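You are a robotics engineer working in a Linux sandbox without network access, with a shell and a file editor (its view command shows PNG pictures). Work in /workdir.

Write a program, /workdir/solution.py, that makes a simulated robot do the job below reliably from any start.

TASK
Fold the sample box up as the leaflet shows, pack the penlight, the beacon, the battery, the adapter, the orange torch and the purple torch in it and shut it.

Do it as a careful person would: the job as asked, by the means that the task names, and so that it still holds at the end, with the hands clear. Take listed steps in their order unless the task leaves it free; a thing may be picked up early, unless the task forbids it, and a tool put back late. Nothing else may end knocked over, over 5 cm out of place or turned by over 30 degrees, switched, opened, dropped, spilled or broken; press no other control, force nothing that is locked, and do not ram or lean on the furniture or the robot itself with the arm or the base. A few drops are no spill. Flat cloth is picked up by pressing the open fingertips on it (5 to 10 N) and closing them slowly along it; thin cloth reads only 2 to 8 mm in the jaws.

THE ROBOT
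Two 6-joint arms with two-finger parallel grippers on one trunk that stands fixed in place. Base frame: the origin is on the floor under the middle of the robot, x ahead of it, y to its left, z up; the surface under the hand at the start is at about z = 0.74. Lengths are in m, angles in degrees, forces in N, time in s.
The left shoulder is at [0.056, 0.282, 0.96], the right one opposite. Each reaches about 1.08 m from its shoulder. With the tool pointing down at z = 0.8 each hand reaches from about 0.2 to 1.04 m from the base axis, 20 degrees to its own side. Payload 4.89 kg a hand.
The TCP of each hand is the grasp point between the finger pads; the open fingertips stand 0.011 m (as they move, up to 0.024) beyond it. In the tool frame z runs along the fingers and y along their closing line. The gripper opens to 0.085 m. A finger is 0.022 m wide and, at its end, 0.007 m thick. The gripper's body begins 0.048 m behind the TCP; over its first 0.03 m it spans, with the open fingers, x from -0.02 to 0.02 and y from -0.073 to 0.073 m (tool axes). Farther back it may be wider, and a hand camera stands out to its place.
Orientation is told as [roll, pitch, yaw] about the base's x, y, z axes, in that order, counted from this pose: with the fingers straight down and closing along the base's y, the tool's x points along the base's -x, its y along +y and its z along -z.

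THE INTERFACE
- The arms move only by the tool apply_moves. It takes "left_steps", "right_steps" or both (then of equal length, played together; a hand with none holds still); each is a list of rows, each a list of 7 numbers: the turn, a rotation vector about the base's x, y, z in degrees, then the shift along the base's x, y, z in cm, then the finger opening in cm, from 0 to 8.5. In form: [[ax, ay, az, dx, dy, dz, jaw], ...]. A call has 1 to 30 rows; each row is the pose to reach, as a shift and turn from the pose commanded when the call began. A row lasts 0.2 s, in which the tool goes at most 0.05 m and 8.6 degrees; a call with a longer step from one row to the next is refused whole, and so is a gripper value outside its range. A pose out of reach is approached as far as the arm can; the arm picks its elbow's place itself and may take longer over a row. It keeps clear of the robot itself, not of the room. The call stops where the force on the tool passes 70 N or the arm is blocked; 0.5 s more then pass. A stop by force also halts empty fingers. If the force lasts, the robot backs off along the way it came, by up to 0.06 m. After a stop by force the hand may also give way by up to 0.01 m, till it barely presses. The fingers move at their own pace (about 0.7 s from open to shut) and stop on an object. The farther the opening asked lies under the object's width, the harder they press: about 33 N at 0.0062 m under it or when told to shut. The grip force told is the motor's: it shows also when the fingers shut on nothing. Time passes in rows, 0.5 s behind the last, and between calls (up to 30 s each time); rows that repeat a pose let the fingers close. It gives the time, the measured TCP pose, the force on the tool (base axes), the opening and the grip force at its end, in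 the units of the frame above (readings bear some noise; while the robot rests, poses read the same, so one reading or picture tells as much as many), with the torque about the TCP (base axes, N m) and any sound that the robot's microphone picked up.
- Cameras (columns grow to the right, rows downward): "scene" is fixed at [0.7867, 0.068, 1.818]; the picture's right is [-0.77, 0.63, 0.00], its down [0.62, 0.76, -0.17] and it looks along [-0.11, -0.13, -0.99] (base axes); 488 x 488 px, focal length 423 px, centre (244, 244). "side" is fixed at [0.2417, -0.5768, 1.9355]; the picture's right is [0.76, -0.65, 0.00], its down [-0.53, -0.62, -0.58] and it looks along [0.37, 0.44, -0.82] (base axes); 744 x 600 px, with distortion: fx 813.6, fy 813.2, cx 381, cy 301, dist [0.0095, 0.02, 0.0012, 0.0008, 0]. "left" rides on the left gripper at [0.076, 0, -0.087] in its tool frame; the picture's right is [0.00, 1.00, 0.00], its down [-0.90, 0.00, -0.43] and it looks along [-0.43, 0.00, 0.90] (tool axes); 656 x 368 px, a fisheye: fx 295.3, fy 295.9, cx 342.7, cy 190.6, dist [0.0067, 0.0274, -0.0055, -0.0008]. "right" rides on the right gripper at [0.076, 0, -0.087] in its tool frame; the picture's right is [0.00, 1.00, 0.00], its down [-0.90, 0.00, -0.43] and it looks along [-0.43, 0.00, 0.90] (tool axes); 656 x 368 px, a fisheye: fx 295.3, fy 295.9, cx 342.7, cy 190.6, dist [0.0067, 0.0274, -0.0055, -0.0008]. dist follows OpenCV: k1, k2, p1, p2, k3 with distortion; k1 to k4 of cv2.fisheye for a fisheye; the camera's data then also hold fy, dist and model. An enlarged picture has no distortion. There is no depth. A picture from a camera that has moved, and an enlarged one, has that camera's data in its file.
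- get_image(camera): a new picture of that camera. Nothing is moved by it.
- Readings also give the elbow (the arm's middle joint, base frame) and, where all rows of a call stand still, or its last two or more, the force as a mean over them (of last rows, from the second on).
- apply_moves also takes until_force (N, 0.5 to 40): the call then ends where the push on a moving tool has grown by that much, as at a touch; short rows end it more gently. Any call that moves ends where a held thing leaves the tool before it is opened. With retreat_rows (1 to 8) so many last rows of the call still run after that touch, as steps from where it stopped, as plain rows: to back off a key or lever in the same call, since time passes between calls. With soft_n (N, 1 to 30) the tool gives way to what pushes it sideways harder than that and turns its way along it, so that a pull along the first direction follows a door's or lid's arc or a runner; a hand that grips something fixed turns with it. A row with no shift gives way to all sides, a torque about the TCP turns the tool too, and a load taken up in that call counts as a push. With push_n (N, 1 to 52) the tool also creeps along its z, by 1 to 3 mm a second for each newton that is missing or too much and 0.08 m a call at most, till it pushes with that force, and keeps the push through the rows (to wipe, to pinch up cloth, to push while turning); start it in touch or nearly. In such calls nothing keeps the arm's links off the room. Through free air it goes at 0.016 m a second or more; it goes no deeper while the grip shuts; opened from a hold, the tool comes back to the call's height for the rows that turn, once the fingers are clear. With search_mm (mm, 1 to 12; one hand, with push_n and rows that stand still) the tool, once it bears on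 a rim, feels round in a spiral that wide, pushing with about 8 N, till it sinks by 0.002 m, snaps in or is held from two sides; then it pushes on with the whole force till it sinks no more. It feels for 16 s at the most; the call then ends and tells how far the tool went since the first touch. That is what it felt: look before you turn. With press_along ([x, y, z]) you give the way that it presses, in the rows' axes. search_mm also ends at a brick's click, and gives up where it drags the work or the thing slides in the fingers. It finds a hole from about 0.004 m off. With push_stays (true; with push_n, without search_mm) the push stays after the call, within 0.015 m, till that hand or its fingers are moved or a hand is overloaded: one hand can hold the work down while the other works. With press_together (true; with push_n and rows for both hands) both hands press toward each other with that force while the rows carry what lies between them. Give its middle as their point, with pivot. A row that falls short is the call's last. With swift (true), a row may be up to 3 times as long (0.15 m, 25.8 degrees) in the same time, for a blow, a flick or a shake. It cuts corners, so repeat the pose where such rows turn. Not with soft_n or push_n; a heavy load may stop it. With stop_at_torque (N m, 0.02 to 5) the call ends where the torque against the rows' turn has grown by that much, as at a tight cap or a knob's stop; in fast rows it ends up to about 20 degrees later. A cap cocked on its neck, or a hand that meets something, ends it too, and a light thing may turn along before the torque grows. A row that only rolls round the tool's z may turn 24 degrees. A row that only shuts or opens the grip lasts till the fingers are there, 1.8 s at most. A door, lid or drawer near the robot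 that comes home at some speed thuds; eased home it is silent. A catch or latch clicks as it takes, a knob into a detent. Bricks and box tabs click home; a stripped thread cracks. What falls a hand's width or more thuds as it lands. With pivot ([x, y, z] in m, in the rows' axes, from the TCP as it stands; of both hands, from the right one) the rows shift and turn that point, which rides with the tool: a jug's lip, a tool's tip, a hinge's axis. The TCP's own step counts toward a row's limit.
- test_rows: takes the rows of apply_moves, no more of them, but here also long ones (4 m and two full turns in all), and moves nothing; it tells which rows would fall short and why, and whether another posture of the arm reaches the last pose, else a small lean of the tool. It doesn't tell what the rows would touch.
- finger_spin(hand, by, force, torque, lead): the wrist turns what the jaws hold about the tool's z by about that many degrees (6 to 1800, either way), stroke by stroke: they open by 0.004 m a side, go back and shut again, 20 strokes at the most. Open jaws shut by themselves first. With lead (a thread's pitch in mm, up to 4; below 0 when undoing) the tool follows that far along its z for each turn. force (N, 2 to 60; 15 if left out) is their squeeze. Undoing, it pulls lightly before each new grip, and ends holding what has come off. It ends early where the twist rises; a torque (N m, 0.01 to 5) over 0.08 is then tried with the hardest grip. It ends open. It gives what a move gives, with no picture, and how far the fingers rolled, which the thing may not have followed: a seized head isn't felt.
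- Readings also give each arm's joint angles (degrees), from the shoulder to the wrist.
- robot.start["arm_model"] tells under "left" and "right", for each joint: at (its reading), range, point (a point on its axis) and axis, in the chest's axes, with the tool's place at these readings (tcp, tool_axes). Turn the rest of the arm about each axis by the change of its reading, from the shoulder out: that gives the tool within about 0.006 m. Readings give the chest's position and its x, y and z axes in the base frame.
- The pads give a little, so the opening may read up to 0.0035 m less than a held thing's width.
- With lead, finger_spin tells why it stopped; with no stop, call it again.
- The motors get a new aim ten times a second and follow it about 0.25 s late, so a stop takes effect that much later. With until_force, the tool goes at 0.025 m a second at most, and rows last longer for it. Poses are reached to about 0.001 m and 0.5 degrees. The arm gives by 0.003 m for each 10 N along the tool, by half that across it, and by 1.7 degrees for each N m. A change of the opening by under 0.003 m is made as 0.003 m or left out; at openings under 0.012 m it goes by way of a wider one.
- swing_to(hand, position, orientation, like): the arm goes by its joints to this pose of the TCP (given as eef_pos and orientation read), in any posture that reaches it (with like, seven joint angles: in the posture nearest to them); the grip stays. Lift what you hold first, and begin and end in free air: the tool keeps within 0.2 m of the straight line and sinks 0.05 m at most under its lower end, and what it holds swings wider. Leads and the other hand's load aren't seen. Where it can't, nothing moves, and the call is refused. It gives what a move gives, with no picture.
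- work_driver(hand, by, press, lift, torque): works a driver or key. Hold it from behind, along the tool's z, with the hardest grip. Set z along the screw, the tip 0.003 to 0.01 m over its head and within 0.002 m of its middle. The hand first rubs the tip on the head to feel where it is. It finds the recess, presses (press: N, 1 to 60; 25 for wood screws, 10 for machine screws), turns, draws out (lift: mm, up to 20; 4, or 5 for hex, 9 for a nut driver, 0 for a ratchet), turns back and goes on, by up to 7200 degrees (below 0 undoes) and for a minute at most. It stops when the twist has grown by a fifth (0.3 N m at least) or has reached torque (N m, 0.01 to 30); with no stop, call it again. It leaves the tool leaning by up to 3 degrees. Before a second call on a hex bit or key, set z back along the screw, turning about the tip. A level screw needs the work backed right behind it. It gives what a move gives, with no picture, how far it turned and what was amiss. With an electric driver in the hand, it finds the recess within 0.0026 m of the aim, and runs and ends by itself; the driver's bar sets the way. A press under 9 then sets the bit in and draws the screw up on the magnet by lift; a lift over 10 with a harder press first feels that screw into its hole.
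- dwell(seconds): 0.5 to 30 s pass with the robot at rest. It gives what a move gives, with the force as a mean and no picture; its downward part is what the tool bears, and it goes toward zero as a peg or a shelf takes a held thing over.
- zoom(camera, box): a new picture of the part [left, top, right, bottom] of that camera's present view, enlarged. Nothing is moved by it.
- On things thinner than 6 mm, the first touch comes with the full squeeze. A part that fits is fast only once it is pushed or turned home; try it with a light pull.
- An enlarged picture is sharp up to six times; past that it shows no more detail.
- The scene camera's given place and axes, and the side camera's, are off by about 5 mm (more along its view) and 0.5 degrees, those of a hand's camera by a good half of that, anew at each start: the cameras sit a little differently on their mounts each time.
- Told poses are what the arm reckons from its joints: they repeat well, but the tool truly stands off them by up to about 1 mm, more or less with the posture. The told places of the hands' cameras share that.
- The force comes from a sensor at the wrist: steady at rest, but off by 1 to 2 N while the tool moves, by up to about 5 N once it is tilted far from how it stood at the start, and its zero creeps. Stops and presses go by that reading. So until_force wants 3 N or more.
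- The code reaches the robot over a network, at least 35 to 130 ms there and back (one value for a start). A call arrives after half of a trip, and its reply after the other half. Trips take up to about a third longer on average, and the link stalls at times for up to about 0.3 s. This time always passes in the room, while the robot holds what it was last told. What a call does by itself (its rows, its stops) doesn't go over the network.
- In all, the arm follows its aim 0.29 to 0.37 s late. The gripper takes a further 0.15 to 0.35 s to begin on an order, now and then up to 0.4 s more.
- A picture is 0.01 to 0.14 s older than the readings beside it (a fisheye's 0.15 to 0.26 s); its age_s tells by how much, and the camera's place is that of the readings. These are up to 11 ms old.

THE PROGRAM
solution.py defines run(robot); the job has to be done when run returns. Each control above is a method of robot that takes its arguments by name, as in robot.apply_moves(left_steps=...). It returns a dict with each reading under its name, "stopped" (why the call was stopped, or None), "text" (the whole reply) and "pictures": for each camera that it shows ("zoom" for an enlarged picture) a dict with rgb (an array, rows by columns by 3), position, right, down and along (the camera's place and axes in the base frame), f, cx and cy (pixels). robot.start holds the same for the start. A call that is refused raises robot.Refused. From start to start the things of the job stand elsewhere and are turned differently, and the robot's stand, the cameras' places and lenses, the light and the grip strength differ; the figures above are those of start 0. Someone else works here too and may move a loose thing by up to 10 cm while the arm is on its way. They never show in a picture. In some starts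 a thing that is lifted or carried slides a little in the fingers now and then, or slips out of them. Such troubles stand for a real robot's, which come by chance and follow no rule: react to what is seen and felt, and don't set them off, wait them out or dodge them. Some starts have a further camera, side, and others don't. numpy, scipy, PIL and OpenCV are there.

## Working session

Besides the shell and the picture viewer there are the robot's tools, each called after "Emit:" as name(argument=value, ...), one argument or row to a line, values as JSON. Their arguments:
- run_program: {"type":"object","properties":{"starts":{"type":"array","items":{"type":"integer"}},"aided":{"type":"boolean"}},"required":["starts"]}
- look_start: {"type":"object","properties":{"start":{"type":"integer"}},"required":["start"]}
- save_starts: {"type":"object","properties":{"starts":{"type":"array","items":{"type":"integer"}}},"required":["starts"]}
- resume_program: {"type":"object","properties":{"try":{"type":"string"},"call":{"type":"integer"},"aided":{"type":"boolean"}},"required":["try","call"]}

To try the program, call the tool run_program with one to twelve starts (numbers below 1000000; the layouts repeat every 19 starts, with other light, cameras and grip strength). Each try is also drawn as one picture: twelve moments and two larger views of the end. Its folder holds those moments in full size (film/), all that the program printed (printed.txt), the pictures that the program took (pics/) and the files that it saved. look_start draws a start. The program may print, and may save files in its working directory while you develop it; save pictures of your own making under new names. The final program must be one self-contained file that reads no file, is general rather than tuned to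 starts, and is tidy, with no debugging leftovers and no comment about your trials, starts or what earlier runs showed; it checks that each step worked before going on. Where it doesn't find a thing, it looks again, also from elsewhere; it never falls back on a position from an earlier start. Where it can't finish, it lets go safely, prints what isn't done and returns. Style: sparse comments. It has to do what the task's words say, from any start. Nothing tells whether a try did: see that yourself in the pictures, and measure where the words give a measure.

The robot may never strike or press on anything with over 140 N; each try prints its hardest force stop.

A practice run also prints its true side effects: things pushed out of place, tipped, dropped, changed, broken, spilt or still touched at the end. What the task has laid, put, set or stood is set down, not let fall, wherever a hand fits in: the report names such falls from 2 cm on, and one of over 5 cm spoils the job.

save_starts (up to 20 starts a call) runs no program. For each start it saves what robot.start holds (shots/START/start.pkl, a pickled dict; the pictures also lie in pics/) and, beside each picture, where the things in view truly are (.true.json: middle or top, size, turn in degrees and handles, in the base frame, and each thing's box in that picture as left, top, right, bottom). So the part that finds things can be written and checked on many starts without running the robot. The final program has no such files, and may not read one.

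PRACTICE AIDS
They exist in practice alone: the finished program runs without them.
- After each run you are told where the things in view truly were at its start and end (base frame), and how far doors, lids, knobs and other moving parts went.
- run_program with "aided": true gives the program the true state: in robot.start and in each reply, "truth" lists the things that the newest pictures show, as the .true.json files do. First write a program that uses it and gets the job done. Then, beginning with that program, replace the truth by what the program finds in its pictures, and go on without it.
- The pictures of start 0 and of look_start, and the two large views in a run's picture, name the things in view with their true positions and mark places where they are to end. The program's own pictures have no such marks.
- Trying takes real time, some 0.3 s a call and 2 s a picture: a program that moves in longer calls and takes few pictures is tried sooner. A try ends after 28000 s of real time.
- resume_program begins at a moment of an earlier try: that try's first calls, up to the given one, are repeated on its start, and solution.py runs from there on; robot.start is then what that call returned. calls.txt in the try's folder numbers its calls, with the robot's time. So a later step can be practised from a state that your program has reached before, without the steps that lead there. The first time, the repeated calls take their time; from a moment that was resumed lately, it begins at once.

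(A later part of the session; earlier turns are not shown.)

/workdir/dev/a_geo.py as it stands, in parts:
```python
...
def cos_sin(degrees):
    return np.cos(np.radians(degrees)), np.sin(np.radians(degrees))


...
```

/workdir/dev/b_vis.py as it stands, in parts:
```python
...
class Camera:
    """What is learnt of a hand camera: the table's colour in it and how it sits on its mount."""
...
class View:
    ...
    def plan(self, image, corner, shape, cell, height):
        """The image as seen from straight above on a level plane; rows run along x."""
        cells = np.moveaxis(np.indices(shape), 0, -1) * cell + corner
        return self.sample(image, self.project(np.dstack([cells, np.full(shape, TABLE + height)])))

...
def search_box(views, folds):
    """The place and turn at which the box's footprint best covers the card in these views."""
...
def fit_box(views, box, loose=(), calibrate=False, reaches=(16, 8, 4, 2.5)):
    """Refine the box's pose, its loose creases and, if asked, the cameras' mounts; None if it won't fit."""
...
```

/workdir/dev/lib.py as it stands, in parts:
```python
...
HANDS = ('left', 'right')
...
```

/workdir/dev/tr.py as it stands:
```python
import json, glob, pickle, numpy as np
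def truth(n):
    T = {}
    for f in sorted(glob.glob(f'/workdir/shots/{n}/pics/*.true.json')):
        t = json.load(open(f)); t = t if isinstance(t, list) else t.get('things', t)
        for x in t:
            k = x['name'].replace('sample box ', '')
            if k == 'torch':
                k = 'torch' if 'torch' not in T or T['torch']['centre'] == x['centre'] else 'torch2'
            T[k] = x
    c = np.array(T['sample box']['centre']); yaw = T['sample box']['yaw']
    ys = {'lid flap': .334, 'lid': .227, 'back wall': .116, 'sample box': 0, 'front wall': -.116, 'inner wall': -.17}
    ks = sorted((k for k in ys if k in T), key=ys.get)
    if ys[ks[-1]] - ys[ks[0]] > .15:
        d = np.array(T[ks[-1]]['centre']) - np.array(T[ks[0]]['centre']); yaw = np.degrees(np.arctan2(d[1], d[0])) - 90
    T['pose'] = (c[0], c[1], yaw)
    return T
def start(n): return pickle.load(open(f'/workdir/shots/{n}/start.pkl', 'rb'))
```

```bash
cd /workdir/dev; cat > c_items.py <<'E'


# length, width and height; the length and width of its coloured part; its place in the box
Kind = namedtuple('Kind', 'size patch slot')
KINDS = {
    'penlight': Kind((0.116, 0.021, 0.018), (0.114, 0.019), (0.0, 0.065)),
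    'beacon': Kind((0.044, 0.044, 0.026), (0.042, 0.042), (0.008, -0.052)),
    'battery': Kind((0.048, 0.026, 0.017), (0.046, 0.026), (0.047, -0.019)),
    'adapter': Kind((0.060, 0.034, 0.022), (0.044, 0.034), (-0.043, -0.020)),
    'orange torch': Kind((0.063, 0.036, 0.026), (0.062, 0.031), (-0.039, 0.028)),
    'purple torch': Kind((0.063, 0.036, 0.026), (0.062, 0.031), (0.039, 0.028)),
}
Sighting = namedtuple('Sighting', 'centre axis size slant outline')


def disc(cells):
    return cv2.getStructuringElement(cv2.MORPH_ELLIPSE, (2 * cells + 1, 2 * cells + 1))


def item_masks(colour):
    warm, green, light = cv2.split(colour)
    masks = {
        'penlight': (warm < -0.45) & (abs(green) < 0.14) & (light < 0.15),
        'beacon': (warm > 0.6) & (green < -0.22),
        'orange torch': (warm > 0.95) & (green > -0.12) & (green < 0.2),
        'purple torch': (abs(warm + 0.1) < 0.3) & (green < -0.19),
        'battery': (abs(warm) < 0.35) & (green > 0.15),
        'adapter': (abs(warm - 0.16) < 0.09) & (abs(green) < 0.07) & (light > 0.1),
    }
    masks = {name: (mask & (light > -1.5)).astype(np.uint8) for name, mask in masks.items()}
    white = cv2.morphologyEx(masks['adapter'], cv2.MORPH_OPEN, disc(1))
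    levers = cv2.dilate(masks['orange torch'] | masks['purple torch'], disc(5))
    label = cv2.morphologyEx(cv2.morphologyEx(masks['battery'] > levers, cv2.MORPH_CLOSE, disc(4)), cv2.MORPH_OPEN, disc(3)) if False else \
        cv2.morphologyEx(cv2.morphologyEx(masks['battery'] & (1 - levers), cv2.MORPH_CLOSE, disc(4)), cv2.MORPH_OPEN, disc(3))
    _, parts = cv2.connectedComponents(white)
    cap = np.isin(parts, parts[cv2.dilate(label, disc(2)) & white > 0]) & cv2.dilate(label, disc(9))
    masks['battery'], masks['adapter'] = label | cap, white & (1 - cap)
    return masks


def sight_items(view):
    """name -> the patches in this view that have the item's colour and size."""
    cell, height = 0.0015, 0.013
    drop = view.position[2] - TABLE - height
    reach = min(0.5, 1.5 * drop)
    corner, shape = view.position[:2] - reach, (int(2 * reach / cell),) * 2
    colour = view.plan(view.colour + (0, 0, 9), corner, shape, cell, height) - np.float32((0, 0, 9))
    hidden = cv2.dilate((colour[..., 2] < -8).astype(np.uint8), disc(2))
    found = {}
    for name, mask in item_masks(colour).items():
        kind = KINDS[name]
        mask = cv2.morphologyEx(cv2.morphologyEx(mask, cv2.MORPH_CLOSE, disc(3)), cv2.MORPH_OPEN, disc(2))
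        for contour in cv2.findContours(mask, cv2.RETR_EXTERNAL, cv2.CHAIN_APPROX_NONE)[0]:
            cells = contour[:, 0, ::-1]
            if len(cells) < 30 or hidden[tuple(cells.T)].any():
                continue
            outline = cells * cell + corner
            centre, size, angle = cv2.minAreaRect(outline.astype(np.float32) * 1000)
            centre, size = np.divide(centre, 1000), np.divide(size, 1000) + cell
            axis = vec(*cos_sin(angle + 90 * (size[1] > size[0])))
            size, slant = np.sort(size)[::-1], np.linalg.norm(centre - view.position[:2]) / drop
            found.setdefault(name, []).append(Sighting(centre, axis, size, slant, outline))
    return found
E
python3 - <<'E'
s=open('c_items.py').read()
a=s.index("    label = cv2.morphologyEx(cv2.morphologyEx(masks['battery'] > levers"); b=s.index("    _, parts =")
s=s[:a]+"    label = cv2.morphologyEx(masks['battery'] & (1 - levers), cv2.MORPH_CLOSE, disc(4))\n    label = cv2.morphologyEx(label, cv2.MORPH_OPEN, disc(3))\n"+s[b:]
open('c_items.py','w').write(s)
E
cat > t2.py <<'E'
import sys, time; sys.path.insert(0,'/workdir/dev')
from tr import *
exec(''.join(open(f'/workdir/dev/{f}.py').read() for f in ('a_geo','b_vis','c_items')))
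np.set_printoptions(precision=0,suppress=True,linewidth=200)
ok={k:[] for k in KINDS}; bad={k:[] for k in KINDS}
for n in range(19):
    T=truth(n); s=start(n); t0=time.time()
    views=[View(s['pictures'][h],Camera()) for h in HANDS]
    b=fit_box(views,search_box(views,{}),calibrate=True)
    for v in views:
        for k,L in sight_items(v).items():
            for g in L:
                ts=[T['torch'],T['torch2']] if 'torch' in k else [T[k]]
                t=min(ts,key=lambda t:np.linalg.norm(g.centre-t['centre'][:2])); d=g.centre-t['centre'][:2]
                da=(np.degrees(np.arctan2(*g.axis[::-1]))-t['yaw']+90)%180-90
                if np.linalg.norm(d)<.03: ok[k].append(f"{n}:{g.size[0]*1e3:.0f}x{g.size[1]*1e3:.0f}/s{g.slant:.1f}/d{np.linalg.norm(d)*1e3:.0f}/a{da:.0f}")
                elif .5<g.size[0]/KINDS[k].patch[0]<1.7 and .5<g.size[1]/KINDS[k].patch[1]<1.7: bad[k].append(f"{n}:{g.size[0]*1e3:.0f}x{g.size[1]*1e3:.0f}/s{g.slant:.1f}@{g.centre[0]:.2f},{g.centre[1]:.2f}")
print(time.time()-t0)
for k in KINDS: print(k,*ok[k]); print('  BAD',len(bad[k]),*bad[k][:16])
E
python3 t2.py
```

```text
0.4116933345794678
penlight 0:118x20/s0.3/d1/a1 0:67x20/s1.3/d24/a1 1:118x23/s0.7/d8/a0 2:121x19/s0.4/d3/a-0 3:117x22/s0.6/d4/a0 4:116x20/s0.5/d2/a1 4:63x18/s1.6/d22/a-2 5:117x21/s0.4/d4/a1 6:115x20/s0.9/d4/a0 7:120x24/s1.0/d5/a1 8:96x23/s0.9/d13/a0 9:117x20/s0.4/d6/a-0 10:119x22/s0.5/d5/a0 11:122x19/s0.7/d3/a1 12:119x20/s0.2/d8/a1 13:119x19/s0.2/d5/a0 14:116x20/s0.9/d0/a-1 15:117x23/s0.8/d5/a1 16:117x27/s1.1/d6/a0 17:118x23/s0.7/d5/a-0 18:123x25/s1.1/d4/a-1 18:121x19/s1.4/d6/a-1
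  BAD 0
beacon 0:52x42/s1.2/d3/a83 0:38x14/s1.6/d19/a83 1:51x24/s1.3/d9/a24 2:46x42/s0.7/d3/a82 3:26x12/s0.9/d14/a-17 3:53x38/s1.3/d3/a46 4:45x42/s0.5/d2/a-6 4:56x41/s1.5/d3/a39 5:42x42/s0.3/d1/a69 5:51x40/s1.2/d1/a69 7:49x40/s1.4/d2/a-73 7:48x34/s1.7/d6/a-73 9:46x42/s0.7/d5/a-44 10:42x42/s0.3/d5/a71 12:48x42/s0.8/d4/a-45 13:52x42/s1.3/d5/a-38 14:44x42/s0.4/d1/a47 15:51x42/s1.0/d3/a0 15:36x12/s1.5/d18/a0 16:48x44/s1.0/d1/a11 17:43x43/s0.2/d3/a-11 18:39x18/s1.5/d15/a-84
  BAD 19 0:37x34/s0.9@0.64,-0.61 1:38x37/s1.0@0.58,-0.76 2:39x36/s1.1@0.53,-0.67 3:40x37/s1.2@0.63,-0.66 4:38x36/s1.3@0.58,-0.66 5:37x36/s1.2@0.68,-0.76 6:36x35/s1.0@0.63,-0.76 7:38x35/s1.0@0.64,-0.71 8:36x36/s0.9@0.54,-0.71 9:34x24/s1.2@0.63,-0.61 10:43x37/s1.3@0.64,-0.61 11:48x37/s1.4@0.53,-0.76 12:43x37/s1.2@0.63,-0.71 13:35x35/s0.9@0.64,-0.66 14:38x38/s1.1@0.58,-0.71 15:36x35/s0.9@0.64,-0.71
battery 0:47x35/s0.6/d2/a0 1:45x31/s0.8/d4/a0 2:46x28/s0.1/d5/a0 2:53x34/s1.3/d9/a-0 3:57x29/s0.9/d4/a1 3:51x47/s1.7/d6/a86 4:46x40/s1.1/d6/a-13 5:59x30/s1.0/d5/a3 6:58x28/s1.2/d3/a-1 6:45x41/s1.4/d6/a83 7:54x39/s1.4/d3/a-1 9:47x37/s0.8/d4/a5 9:43x37/s1.2/d4/a8 10:49x37/s0.8/d7/a-4 11:56x28/s0.8/d8/a-0 11:57x30/s1.7/d17/a-3 12:46x29/s0.2/d4/a-0 13:58x31/s0.9/d1/a0 14:46x29/s0.3/d2/a-2 15:44x28/s0.4/d6/a-2 16:50x37/s0.8/d3/a-6 17:45x35/s1.0/d3/a2 18:45x31/s0.7/d2/a-3
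  BAD 0
adapter 0:44x35/s0.5/d10/a-0 1:47x36/s0.9/d9/a-1 2:49x38/s0.7/d7/a0 3:52x40/s1.2/d15/a24 3:37x34/s1.3/d14/a-82 4:60x29/s0.9/d12/a-20 5:57x47/s1.5/d13/a88 5:49x49/s1.2/d2/a90 6:47x40/s0.7/d6/a1 7:45x35/s0.3/d6/a-1 8:49x37/s1.0/d9/a1 9:43x28/s1.1/d23/a-90 9:49x44/s1.1/d5/a-2 10:47x41/s1.3/d10/a-0 11:49x37/s1.0/d5/a0 12:46x41/s1.1/d6/a1 13:49x36/s0.7/d5/a1 14:47x39/s0.8/d9/a-1 15:45x34/s0.5/d13/a1 16:48x32/s1.5/d14/a1 16:48x36/s0.9/d15/a1 17:47x36/s0.4/d10/a-0 18:50x36/s1.0/d13/a1
  BAD 26 0:29x29/s1.0@0.71,-0.62 1:30x28/s1.1@0.66,-0.77 2:32x30/s1.2@0.61,-0.68 3:27x18/s1.3@1.08,0.48 3:29x27/s1.3@0.71,-0.67 4:23x22/s1.4@1.09,-0.03 4:32x32/s1.4@0.66,-0.67 5:30x30/s1.3@0.76,-0.78 6:63x57/s1.6@1.00,-0.83 6:28x28/s1.1@0.71,-0.77 7:28x28/s1.1@0.71,-0.72 8:57x30/s1.6@1.05,0.43 8:31x30/s0.9@0.61,-0.73 10:65x33/s1.6@1.02,-0.03 10:30x30/s1.4@0.71,-0.63 11:28x28/s1.6@0.94,-0.08
orange torch 0:38x13/s1.4/d20/a15 0:64x30/s0.3/d5/a2 1:63x31/s0.1/d5/a-1 2:63x31/s0.2/d1/a-2 3:66x31/s0.3/d1/a0 4:69x31/s0.5/d3/a3 5:66x30/s0.3/d3/a-3 6:65x30/s0.3/d1/a3 7:66x37/s1.5/d6/a-6 7:65x30/s0.4/d4/a-1 8:62x30/s0.1/d1/a-4 9:32x9/s1.2/d18/a4 9:63x30/s0.4/d2/a4 10:64x31/s0.2/d1/a2 11:60x34/s1.4/d2/a-6 11:64x30/s0.2/d1/a-6 12:62x32/s0.2/d5/a-1 13:62x29/s0.2/d7/a-0 14:63x30/s0.3/d3/a-3 15:60x26/s0.2/d3/a2 16:66x34/s1.2/d6/a-2 16:68x32/s0.5/d6/a-2 17:61x35/s1.2/d2/a-4 17:65x29/s0.3/d1/a0 18:63x36/s1.4/d6/a-6 18:66x30/s0.4/d3/a-6
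  BAD 0
purple torch 0:74x32/s0.5/d6/a-2 1:71x32/s0.4/d4/a-7 2:79x32/s0.8/d4/a-1 3:75x34/s0.8/d3/a-6 4:83x32/s1.0/d4/a-1 5:75x36/s0.9/d5/a-6 6:78x36/s1.7/d9/a13 6:77x32/s0.8/d2/a-2 7:72x34/s0.6/d5/a-1 8:69x38/s1.5/d10/a13 8:71x34/s0.7/d3/a-1 9:75x34/s1.4/d3/a-3 9:78x32/s0.9/d4/a-3 10:73x33/s0.5/d2/a-2 11:60x27/s1.5/d19/a-32 11:73x34/s0.7/d3/a-5 12:76x32/s0.7/d3/a0 13:65x32/s0.1/d6/a-1 14:74x32/s0.6/d3/a-1 15:73x31/s0.6/d6/a-1 16:76x31/s0.8/d6/a-1 17:74x32/s0.5/d3/a-1 18:70x34/s0.7/d6/a-2
  BAD 0
```

```bash
cd /workdir; ls; ls dev; wc -l dev/*.py
```

```text
__pycache__
dev
pics
runs
shots
solution.py
start0
tmp
a_geo.py
b_vis.py
c_items.py
e1.py
e10.py
e11.py
e12.py
e13.py
e14.py
e15.py
e2.py
e3.py
e4.py
e5.py
e6.py
e7.py
e8.py
e9.py
lib.py
m.py
mk.sh
prim.py
t1.py
t2.py
tr.py
  133 dev/a_geo.py
  152 dev/b_vis.py
   63 dev/c_items.py
   21 dev/e1.py
   16 dev/e10.py
   19 dev/e11.py
   16 dev/e12.py
   17 dev/e13.py
   30 dev/e14.py
   34 dev/e15.py
   29 dev/e2.py
   19 dev/e3.py
   16 dev/e4.py
    3 dev/e5.py
   17 dev/e6.py
   15 dev/e7.py
   15 dev/e8.py
   10 dev/e9.py
   94 dev/lib.py
   15 dev/m.py
  227 dev/prim.py
   21 dev/t1.py
   19 dev/t2.py
   18 dev/tr.py
 1019 total
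```

```bash
cd /workdir/dev; cat a_geo.py b_vis.py c_items.py
```

```text
"""Fold the sample box as its leaflet shows, pack the six samples and shut it."""
from collections import namedtuple

import cv2
import numpy as np
from scipy.spatial.transform import Rotation

HANDS = ('left', 'right')
TABLE = 0.74
CARD = 0.003
UP = np.array([0.0, 0.0, 1.0])
FINGERS_DOWN = np.diag([-1.0, 1.0, -1.0])

# Box frame: origin under the middle of the base, y towards the lid, x away from the robot.
SIDE_X, EAR_Y, WALL_Y, WALL = 0.0865, 0.088, 0.0916, 0.049
LID_Y, LID, WING_X, FLAP = 0.1405, 0.173, 0.082, 0.040
FLAP_Y, FRONT_EDGE, RIM = LID_Y + LID, -0.1925, 0.052


class Failed(Exception):
    pass


def vec(*values):
    return np.array(values, float)


def cos_sin(degrees):
    return np.cos(np.radians(degrees)), np.sin(np.radians(degrees))


def turn(axis, degrees):
    return Rotation.from_rotvec(vec(*axis) * np.radians(degrees)).as_matrix()


def make_panels():
    """name -> (parent, a point of its crease, the way out from the crease, outline), lying flat."""
    def both(*half):
        return list(half) + [(-x, y) for x, y in half[::-1]]

    panels = {
        'base': (None, None, None, both((SIDE_X, -WALL_Y), (SIDE_X, WALL_Y))),
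        'front': ('base', (0, -WALL_Y), (0, -1), both((0.087, -WALL_Y), (0.087, -0.1406))),
        'top': ('front', (0, -0.1406), (0, -1), both((0.083, -0.1406), (0.083, -0.1475))),
        'inner': ('top', (0, -0.1475), (0, -1), both(
            (0.083, -0.1475), (0.080, FRONT_EDGE), (0.065, FRONT_EDGE), (0.064, -0.196),
            (0.030, -0.196), (0.029, FRONT_EDGE))),
        'back': ('base', (0, WALL_Y), (0, 1), both((0.0855, WALL_Y), (0.0855, LID_Y))),
        'lid': ('back', (0, LID_Y), (0, 1), both((WING_X, LID_Y), (WING_X, FLAP_Y))),
        'flap': ('lid', (0, FLAP_Y), (0, 1), both((0.076, FLAP_Y), (0.065, FLAP_Y + FLAP))),
    }
    for s, where in ((-1, 'near '), (1, 'far ')):
        def mirrored(*outline):
            return [(s * x, y) for x, y in outline]

        edge = SIDE_X + WALL
        panels[where + 'side'] = ('base', (s * SIDE_X, 0), (s, 0), mirrored(
            (SIDE_X, -EAR_Y), (edge, -EAR_Y), (edge, EAR_Y), (SIDE_X, EAR_Y)))
        for way, name, end in ((-1, 'front ear', 0.1465), (1, 'back ear', 0.143)):
            panels[where + name] = (where + 'side', (0, way * EAR_Y), (0, way), mirrored(
                (0.0885, way * EAR_Y), (0.134, way * EAR_Y), (0.134, way * (end - 0.02)),
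                (0.124, way * end), (0.0885, way * end)))
        panels[where + 'wing'] = ('lid', (s * WING_X, 0), (s, 0), mirrored(
            (WING_X, 0.1465), (0.0907, 0.148), (0.099, 0.1535), (0.107, 0.1625), (0.114, 0.1745),
            (0.122, 0.1925), (0.122, 0.292), (WING_X, 0.306)))
    return panels


PANELS = make_panels()


def placements(folds):
    """name -> (rotation, shift) that take a panel from its flat place to its folded one."""
    placed = {}
    for name, (parent, crease, out, _) in PANELS.items():
        if parent is None:
            placed[name] = np.eye(3), np.zeros(3)
            continue
        pivot, bend = vec(*crease, CARD / 2), turn((out[1], -out[0], 0), folds.get(name, 0))
        rotation, shift = placed[parent]
        placed[name] = rotation @ bend, shift + rotation @ (pivot - bend @ pivot)
    return placed


def outline_samples():
    """Points round both faces of each panel, with the outline's direction at each."""
    names, points, tangents, faces = [], [], [], []
    for name, (*_, outline) in PANELS.items():
        for z in (0, CARD):
            corners = np.array([(x, y, z) for x, y in outline])
            first = len(points)
            for a, b in zip(corners, np.roll(corners, -1, 0)):
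                count = int(np.linalg.norm(b - a) / 0.004) + 1
                points += [a + (b - a) * k / count for k in range(count)]
                tangents += [(b - a) / np.linalg.norm(b - a)] * count
            names += [name] * (len(points) - first)
            faces.append(slice(first, len(points)))
    return np.array(names), np.array(points), np.array(tangents), faces


OWNER, OUTLINE, TANGENT, FACES = outline_samples()
MEMBERS = {name: np.flatnonzero(OWNER == name) for name in PANELS}


class Box:
    """Where the box lies and how far each crease is folded."""

    def __init__(self, x, y, yaw, folds):
        self.pose, self.folds = vec(x, y, yaw), dict(folds)
        c, s = cos_sin(yaw)
        self.handed = 1 if c > 0 else -1
        self.origin = vec(x, y, TABLE)
        self.axes = np.array([(c * self.handed, s * self.handed, 0), (-s, c, 0), UP]).T

    def world(self, point):
        return self.origin + np.asarray(point, float) @ self.axes.T

    def local(self, point):
        return (np.asarray(point, float) - self.origin) @ self.axes

    def tool(self, yaw=0, lean_y=0, lean_x=0):
        """Fingers down, closing along y at yaw 0, the gripper's body leaning towards +y and +x."""
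        rotation = turn((0, 1, 0), lean_x) @ turn((1, 0, 0), -lean_y) @ turn(UP, yaw)
        return self.axes @ rotation @ FINGERS_DOWN @ np.diag([1, self.handed, 1])

    def folded(self, flat=OUTLINE):
        points = np.empty_like(flat)
        for name, (rotation, shift) in placements(self.folds).items():
            points[MEMBERS[name]] = flat[MEMBERS[name]] @ rotation.T + shift
        return self.world(points)

    def with_folds(self, changes):
        return Box(*self.pose, {**self.folds, **changes})


# Colours are log ratios less those of the table: warm is red over blue, green is green over both.
CARD_WARM = 0.54


class Camera:
    """What is learnt of a hand camera: the table's colour in it and how it sits on its mount."""

    def __init__(self):
        self.table, self.mount = None, np.zeros(6)


class View:
    def __init__(self, picture, camera):
        self.data, self.camera = picture, camera
        self.axes = np.array([picture['right'], picture['down'], picture['along']], float)
        self.position = np.array(picture['position'], float)
        log = np.log(cv2.GaussianBlur(picture['rgb'].astype(np.float32), (0, 0), 0.8) + 4)
        red, green, blue = cv2.split(log)
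        self.colour = np.dstack([red - blue, green - (red + blue) / 2, (red + green + blue) / 3])
        self.size = self.colour.shape[:2]
        if camera.table is None:
            camera.table = self.table_colour()
        self.colour -= camera.table
        warm, green, light = cv2.split(self.colour)
        neutral = (abs(green) < 0.09) & (light > -1.0)
        self.card = neutral & (warm > CARD_WARM * 0.6) & (warm < CARD_WARM * 1.5)
        self.table = neutral & (abs(warm) < 0.085)

    def table_colour(self):
        """The bluest colour that covers much of the work area."""
        grid = np.mgrid[0.5:1:0.005, -0.5:0.4:0.005].reshape(2, -1).T
        seen = self.sample(self.colour, self.project(np.c_[grid, np.full(len(grid), TABLE)]))
        seen = seen[seen[:, 2] > np.log(60)]
        counts, edges = np.histogram(seen[:, 0], np.arange(-1, 1, 0.04))
        warm = edges[np.argmax(counts > 0.3 * counts.max())] + 0.03
        return np.median(seen[abs(seen[:, 0] - warm) < 0.07], 0)

    def project(self, points, mount=None):
        mount = self.camera.mount if mount is None else mount
        ray = ((points - self.position) @ self.axes.T - mount[:3]) @ Rotation.from_rotvec(mount[3:]).as_matrix()
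        radius = np.hypot(ray[..., 0], ray[..., 1]) + 1e-9
        angle = np.minimum(np.arctan2(radius, ray[..., 2]), 1.5)
        scale = angle * np.polyval([*self.data['dist'][::-1], 1], angle ** 2) / radius
        return np.stack([self.data['cx'] + self.data['f'] * scale * ray[..., 0],
                         self.data['cy'] + self.data['fy'] * scale * ray[..., 1]], -1)

    @staticmethod
    def sample(image, pixels):
        """The image's values at these pixels, 0 outside it."""
        flat = pixels.reshape(-1, 2).astype(np.float32)
        padded = np.resize(flat, (len(flat) // 1000 + 1, 1000, 2))
        values = cv2.remap(image.astype(np.float32), padded, None, cv2.INTER_LINEAR)
        return values.reshape(-1, *image.shape[2:])[:len(flat)].reshape(*pixels.shape[:-1], *image.shape[2:])

    def plan(self, image, corner, shape, cell, height):
        """The image as seen from straight above on a level plane; rows run along x."""
        cells = np.moveaxis(np.indices(shape), 0, -1) * cell + corner
        return self.sample(image, self.project(np.dstack([cells, np.full(shape, TABLE + height)])))

    def silhouette(self, box, zoom=1):
        pixels = (self.project(box.folded()) + 0.5) * zoom - 0.5
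        fixed = np.round(pixels * 8).astype(np.int32)
        mask = np.zeros(np.multiply(self.size, zoom), np.uint8)
        for under, over in zip(FACES[::2], FACES[1::2]):
            a, b = fixed[under], fixed[over]
            for shape in (a, b, *np.stack([a, b, np.roll(b, -1, 0), np.roll(a, -1, 0)], 1)):
                cv2.fillPoly(mask, [shape], 1, shift=3)
        return mask

    def edges(self, box, reach):
        """Pair the box's silhouette with the card's edge against the table, up to reach pixels off."""
        pixels = self.project(box.folded())
        along = self.project(box.folded(OUTLINE + TANGENT * 0.001)) - pixels
        normal = along[:, ::-1] * (1, -1) / (np.linalg.norm(along, axis=1, keepdims=True) + 1e-9)
        mask = self.silhouette(box, 3)

        def covered(offset):
            return self.sample(mask, (pixels + normal * offset + 0.5) * 3 - 0.5) > 0.5

        normal *= np.where(covered(0.7), -1, 1)[:, None]
        index = np.flatnonzero(~covered(0.7) & ~covered(5) & covered(-0.7) & covered(-5))
        steps = np.arange(-reach - 4, reach + 4.1, 0.5)
        probes = pixels[index, None] + normal[index, None] * steps[:, None]
        card, table = self.sample(self.card, probes), self.sample(self.table, probes)
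        warm = self.sample(self.colour[..., 0], probes) - CARD_WARM / 2
        here, after = warm[:, 8:-8], warm[:, 9:-7]
        crossing = (here > 0) & (after <= 0) & (card[:, :-16] > 0.5) & (table[:, 16:] > 0.5)
        offsets = np.where(crossing, steps[8:-8] + 0.5 * here / np.maximum(here - after, 1e-6), np.inf)
        offset = offsets[np.arange(len(index)), np.argmin(abs(offsets), 1)]
        found = np.isfinite(offset)
        contradicted = ~found & ((table[:, 0] > 0.5) | (card[:, -1] > 0.5))
        kept = index[found]
        return kept, normal[kept], pixels[kept] + normal[kept] * offset[found, None], contradicted.sum()


def search_box(views, folds):
    """The place and turn at which the box's footprint best covers the card in these views."""
    cell, corner, shape, half = 0.004, vec(0.0, -0.9), (350, 450), 80
    evidence = sum(view.plan(view.card * 1.0 - view.table, corner, shape, cell, 0.01) for view in views)
    evidence = np.clip(evidence, -1, 1).astype(np.float32)
    best = (-np.inf, None)
    for yaw in range(-180, 180, 3):
        points = Box(0, 0, yaw, folds).folded()[:, :2]
        middle = (points.min(0) + points.max(0)) / 2
        inside = np.zeros((2 * half + 1, 2 * half + 1), np.uint8)
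        for face in FACES:
            cv2.fillPoly(inside, [np.round((points[face] - middle)[:, ::-1] / cell + half).astype(np.int32)], 1)
        pattern = 2.0 * inside - cv2.dilate(inside, np.ones((11, 11)))
        scores = cv2.matchTemplate(evidence, pattern.astype(np.float32), cv2.TM_CCORR)
        at = np.unravel_index(scores.argmax(), scores.shape)
        if scores[at] > best[0]:
            best = scores[at], Box(*(corner + (np.add(at, half)) * cell - middle), yaw, folds)
    return best[1]


def fit_box(views, box, loose=(), calibrate=False, reaches=(16, 8, 4, 2.5)):
    """Refine the box's pose, its loose creases and, if asked, the cameras' mounts; None if it won't fit."""
    cameras = list(dict.fromkeys(view.camera for view in views)) if calibrate else []
    prior = np.r_[box.pose, [box.folds.get(name, 0) for name in loose], np.zeros(6 * len(cameras))]
    spread = np.r_[0.03, 0.03, 8, [10] * len(loose), ([0.003] * 3 + [0.005] * 3) * len(cameras)]

    def unpack(state):
        values = prior + state * spread
        mounts = dict(zip(cameras, values[3 + len(loose):].reshape(-1, 6)))
        return Box(*values[:3], {**box.folds, **dict(zip(loose, values[3:]))}), mounts

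    def misfit(state):
        guess, mounts = unpack(state)
        points = guess.folded()
        return np.concatenate([((view.project(points[index], mounts.get(view.camera)) - edge) * normal).sum(1)
                               for view, (index, normal, edge, _) in zip(views, pairs)])

    state, fitted, unit = np.zeros(len(prior)), box, np.eye(len(prior))
    for reach in reaches:
        pairs = [view.edges(fitted, reach) for view in views]
        slopes = np.array([misfit(state + step * 0.01) - misfit(state - step * 0.01) for step in unit]).T * 50
        for _ in range(4):
            residual = misfit(state)
            weights = 0.25 / (1 + (residual * 4 / reach) ** 2)
            knowledge = slopes.T * weights @ slopes + unit
            state = state - np.linalg.solve(knowledge, slopes.T * weights @ residual + state)
        fitted, mounts = unpack(state)
        for camera, mount in mounts.items():
            camera.mount = mount
    matched, contradicted = sum(len(pair[0]) for pair in pairs), sum(pair[3] for pair in pairs)
    own = 3 + len(loose)
    error = np.sqrt(np.diag(np.linalg.inv(knowledge[:own, :own])))[:3] * spread[:3]
    fit_box.info = (matched, contradicted, error * (1e3, 1e3, 1), np.sqrt(np.mean(residual ** 2)), pairs) #DBG
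    sure = matched > 2 * contradicted and max(error[:2]) < 0.001 and error[2] < 0.6
    return fitted if sure else None


# length, width and height; the length and width of its coloured part; its place in the box
Kind = namedtuple('Kind', 'size patch slot')
KINDS = {
    'penlight': Kind((0.116, 0.021, 0.018), (0.114, 0.019), (0.0, 0.065)),
    'beacon': Kind((0.044, 0.044, 0.026), (0.042, 0.042), (0.008, -0.052)),
    'battery': Kind((0.048, 0.026, 0.017), (0.046, 0.026), (0.047, -0.019)),
    'adapter': Kind((0.060, 0.034, 0.022), (0.044, 0.034), (-0.043, -0.020)),
    'orange torch': Kind((0.063, 0.036, 0.026), (0.062, 0.031), (-0.039, 0.028)),
    'purple torch': Kind((0.063, 0.036, 0.026), (0.062, 0.031), (0.039, 0.028)),
}
Sighting = namedtuple('Sighting', 'centre axis size slant outline')


def disc(cells):
    return cv2.getStructuringElement(cv2.MORPH_ELLIPSE, (2 * cells + 1, 2 * cells + 1))


def item_masks(colour):
    warm, green, light = cv2.split(colour)
    masks = {
        'penlight': (warm < -0.45) & (abs(green) < 0.14) & (light < 0.15),
        'beacon': (warm > 0.6) & (green < -0.22),
        'orange torch': (warm > 0.95) & (green > -0.12) & (green < 0.2),
        'purple torch': (abs(warm + 0.1) < 0.3) & (green < -0.19),
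        'battery': (abs(warm) < 0.35) & (green > 0.15),
        'adapter': (abs(warm - 0.16) < 0.09) & (abs(green) < 0.07) & (light > 0.1),
    }
    masks = {name: (mask & (light > -1.5)).astype(np.uint8) for name, mask in masks.items()}
    white = cv2.morphologyEx(masks['adapter'], cv2.MORPH_OPEN, disc(1))
    levers = cv2.dilate(masks['orange torch'] | masks['purple torch'], disc(5))
    label = cv2.morphologyEx(masks['battery'] & (1 - levers), cv2.MORPH_CLOSE, disc(4))
    label = cv2.morphologyEx(label, cv2.MORPH_OPEN, disc(3))
    _, parts = cv2.connectedComponents(white)
    cap = np.isin(parts, parts[cv2.dilate(label, disc(2)) & white > 0]) & cv2.dilate(label, disc(9))
    masks['battery'], masks['adapter'] = label | cap, white & (1 - cap)
    return masks


def sight_items(view):
    """name -> the patches in this view that have the item's colour and size."""
    cell, height = 0.0015, 0.013
    drop = view.position[2] - TABLE - height
    reach = min(0.5, 1.5 * drop)
    corner, shape = view.position[:2] - reach, (int(2 * reach / cell),) * 2
    colour = view.plan(view.colour + (0, 0, 9), corner, shape, cell, height) - np.float32((0, 0, 9))
    hidden = cv2.dilate((colour[..., 2] < -8).astype(np.uint8), disc(2))
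    found = {}
    for name, mask in item_masks(colour).items():
        kind = KINDS[name]
        mask = cv2.morphologyEx(cv2.morphologyEx(mask, cv2.MORPH_CLOSE, disc(3)), cv2.MORPH_OPEN, disc(2))
        for contour in cv2.findContours(mask, cv2.RETR_EXTERNAL, cv2.CHAIN_APPROX_NONE)[0]:
            cells = contour[:, 0, ::-1]
            if len(cells) < 30 or hidden[tuple(cells.T)].any():
                continue
            outline = cells * cell + corner
            centre, size, angle = cv2.minAreaRect(outline.astype(np.float32) * 1000)
            centre, size = np.divide(centre, 1000), np.divide(size, 1000) + cell
            axis = vec(*cos_sin(angle + 90 * (size[1] > size[0])))
            size, slant = np.sort(size)[::-1], np.linalg.norm(centre - view.position[:2]) / drop
            found.setdefault(name, []).append(Sighting(centre, axis, size, slant, outline))
    return found
```

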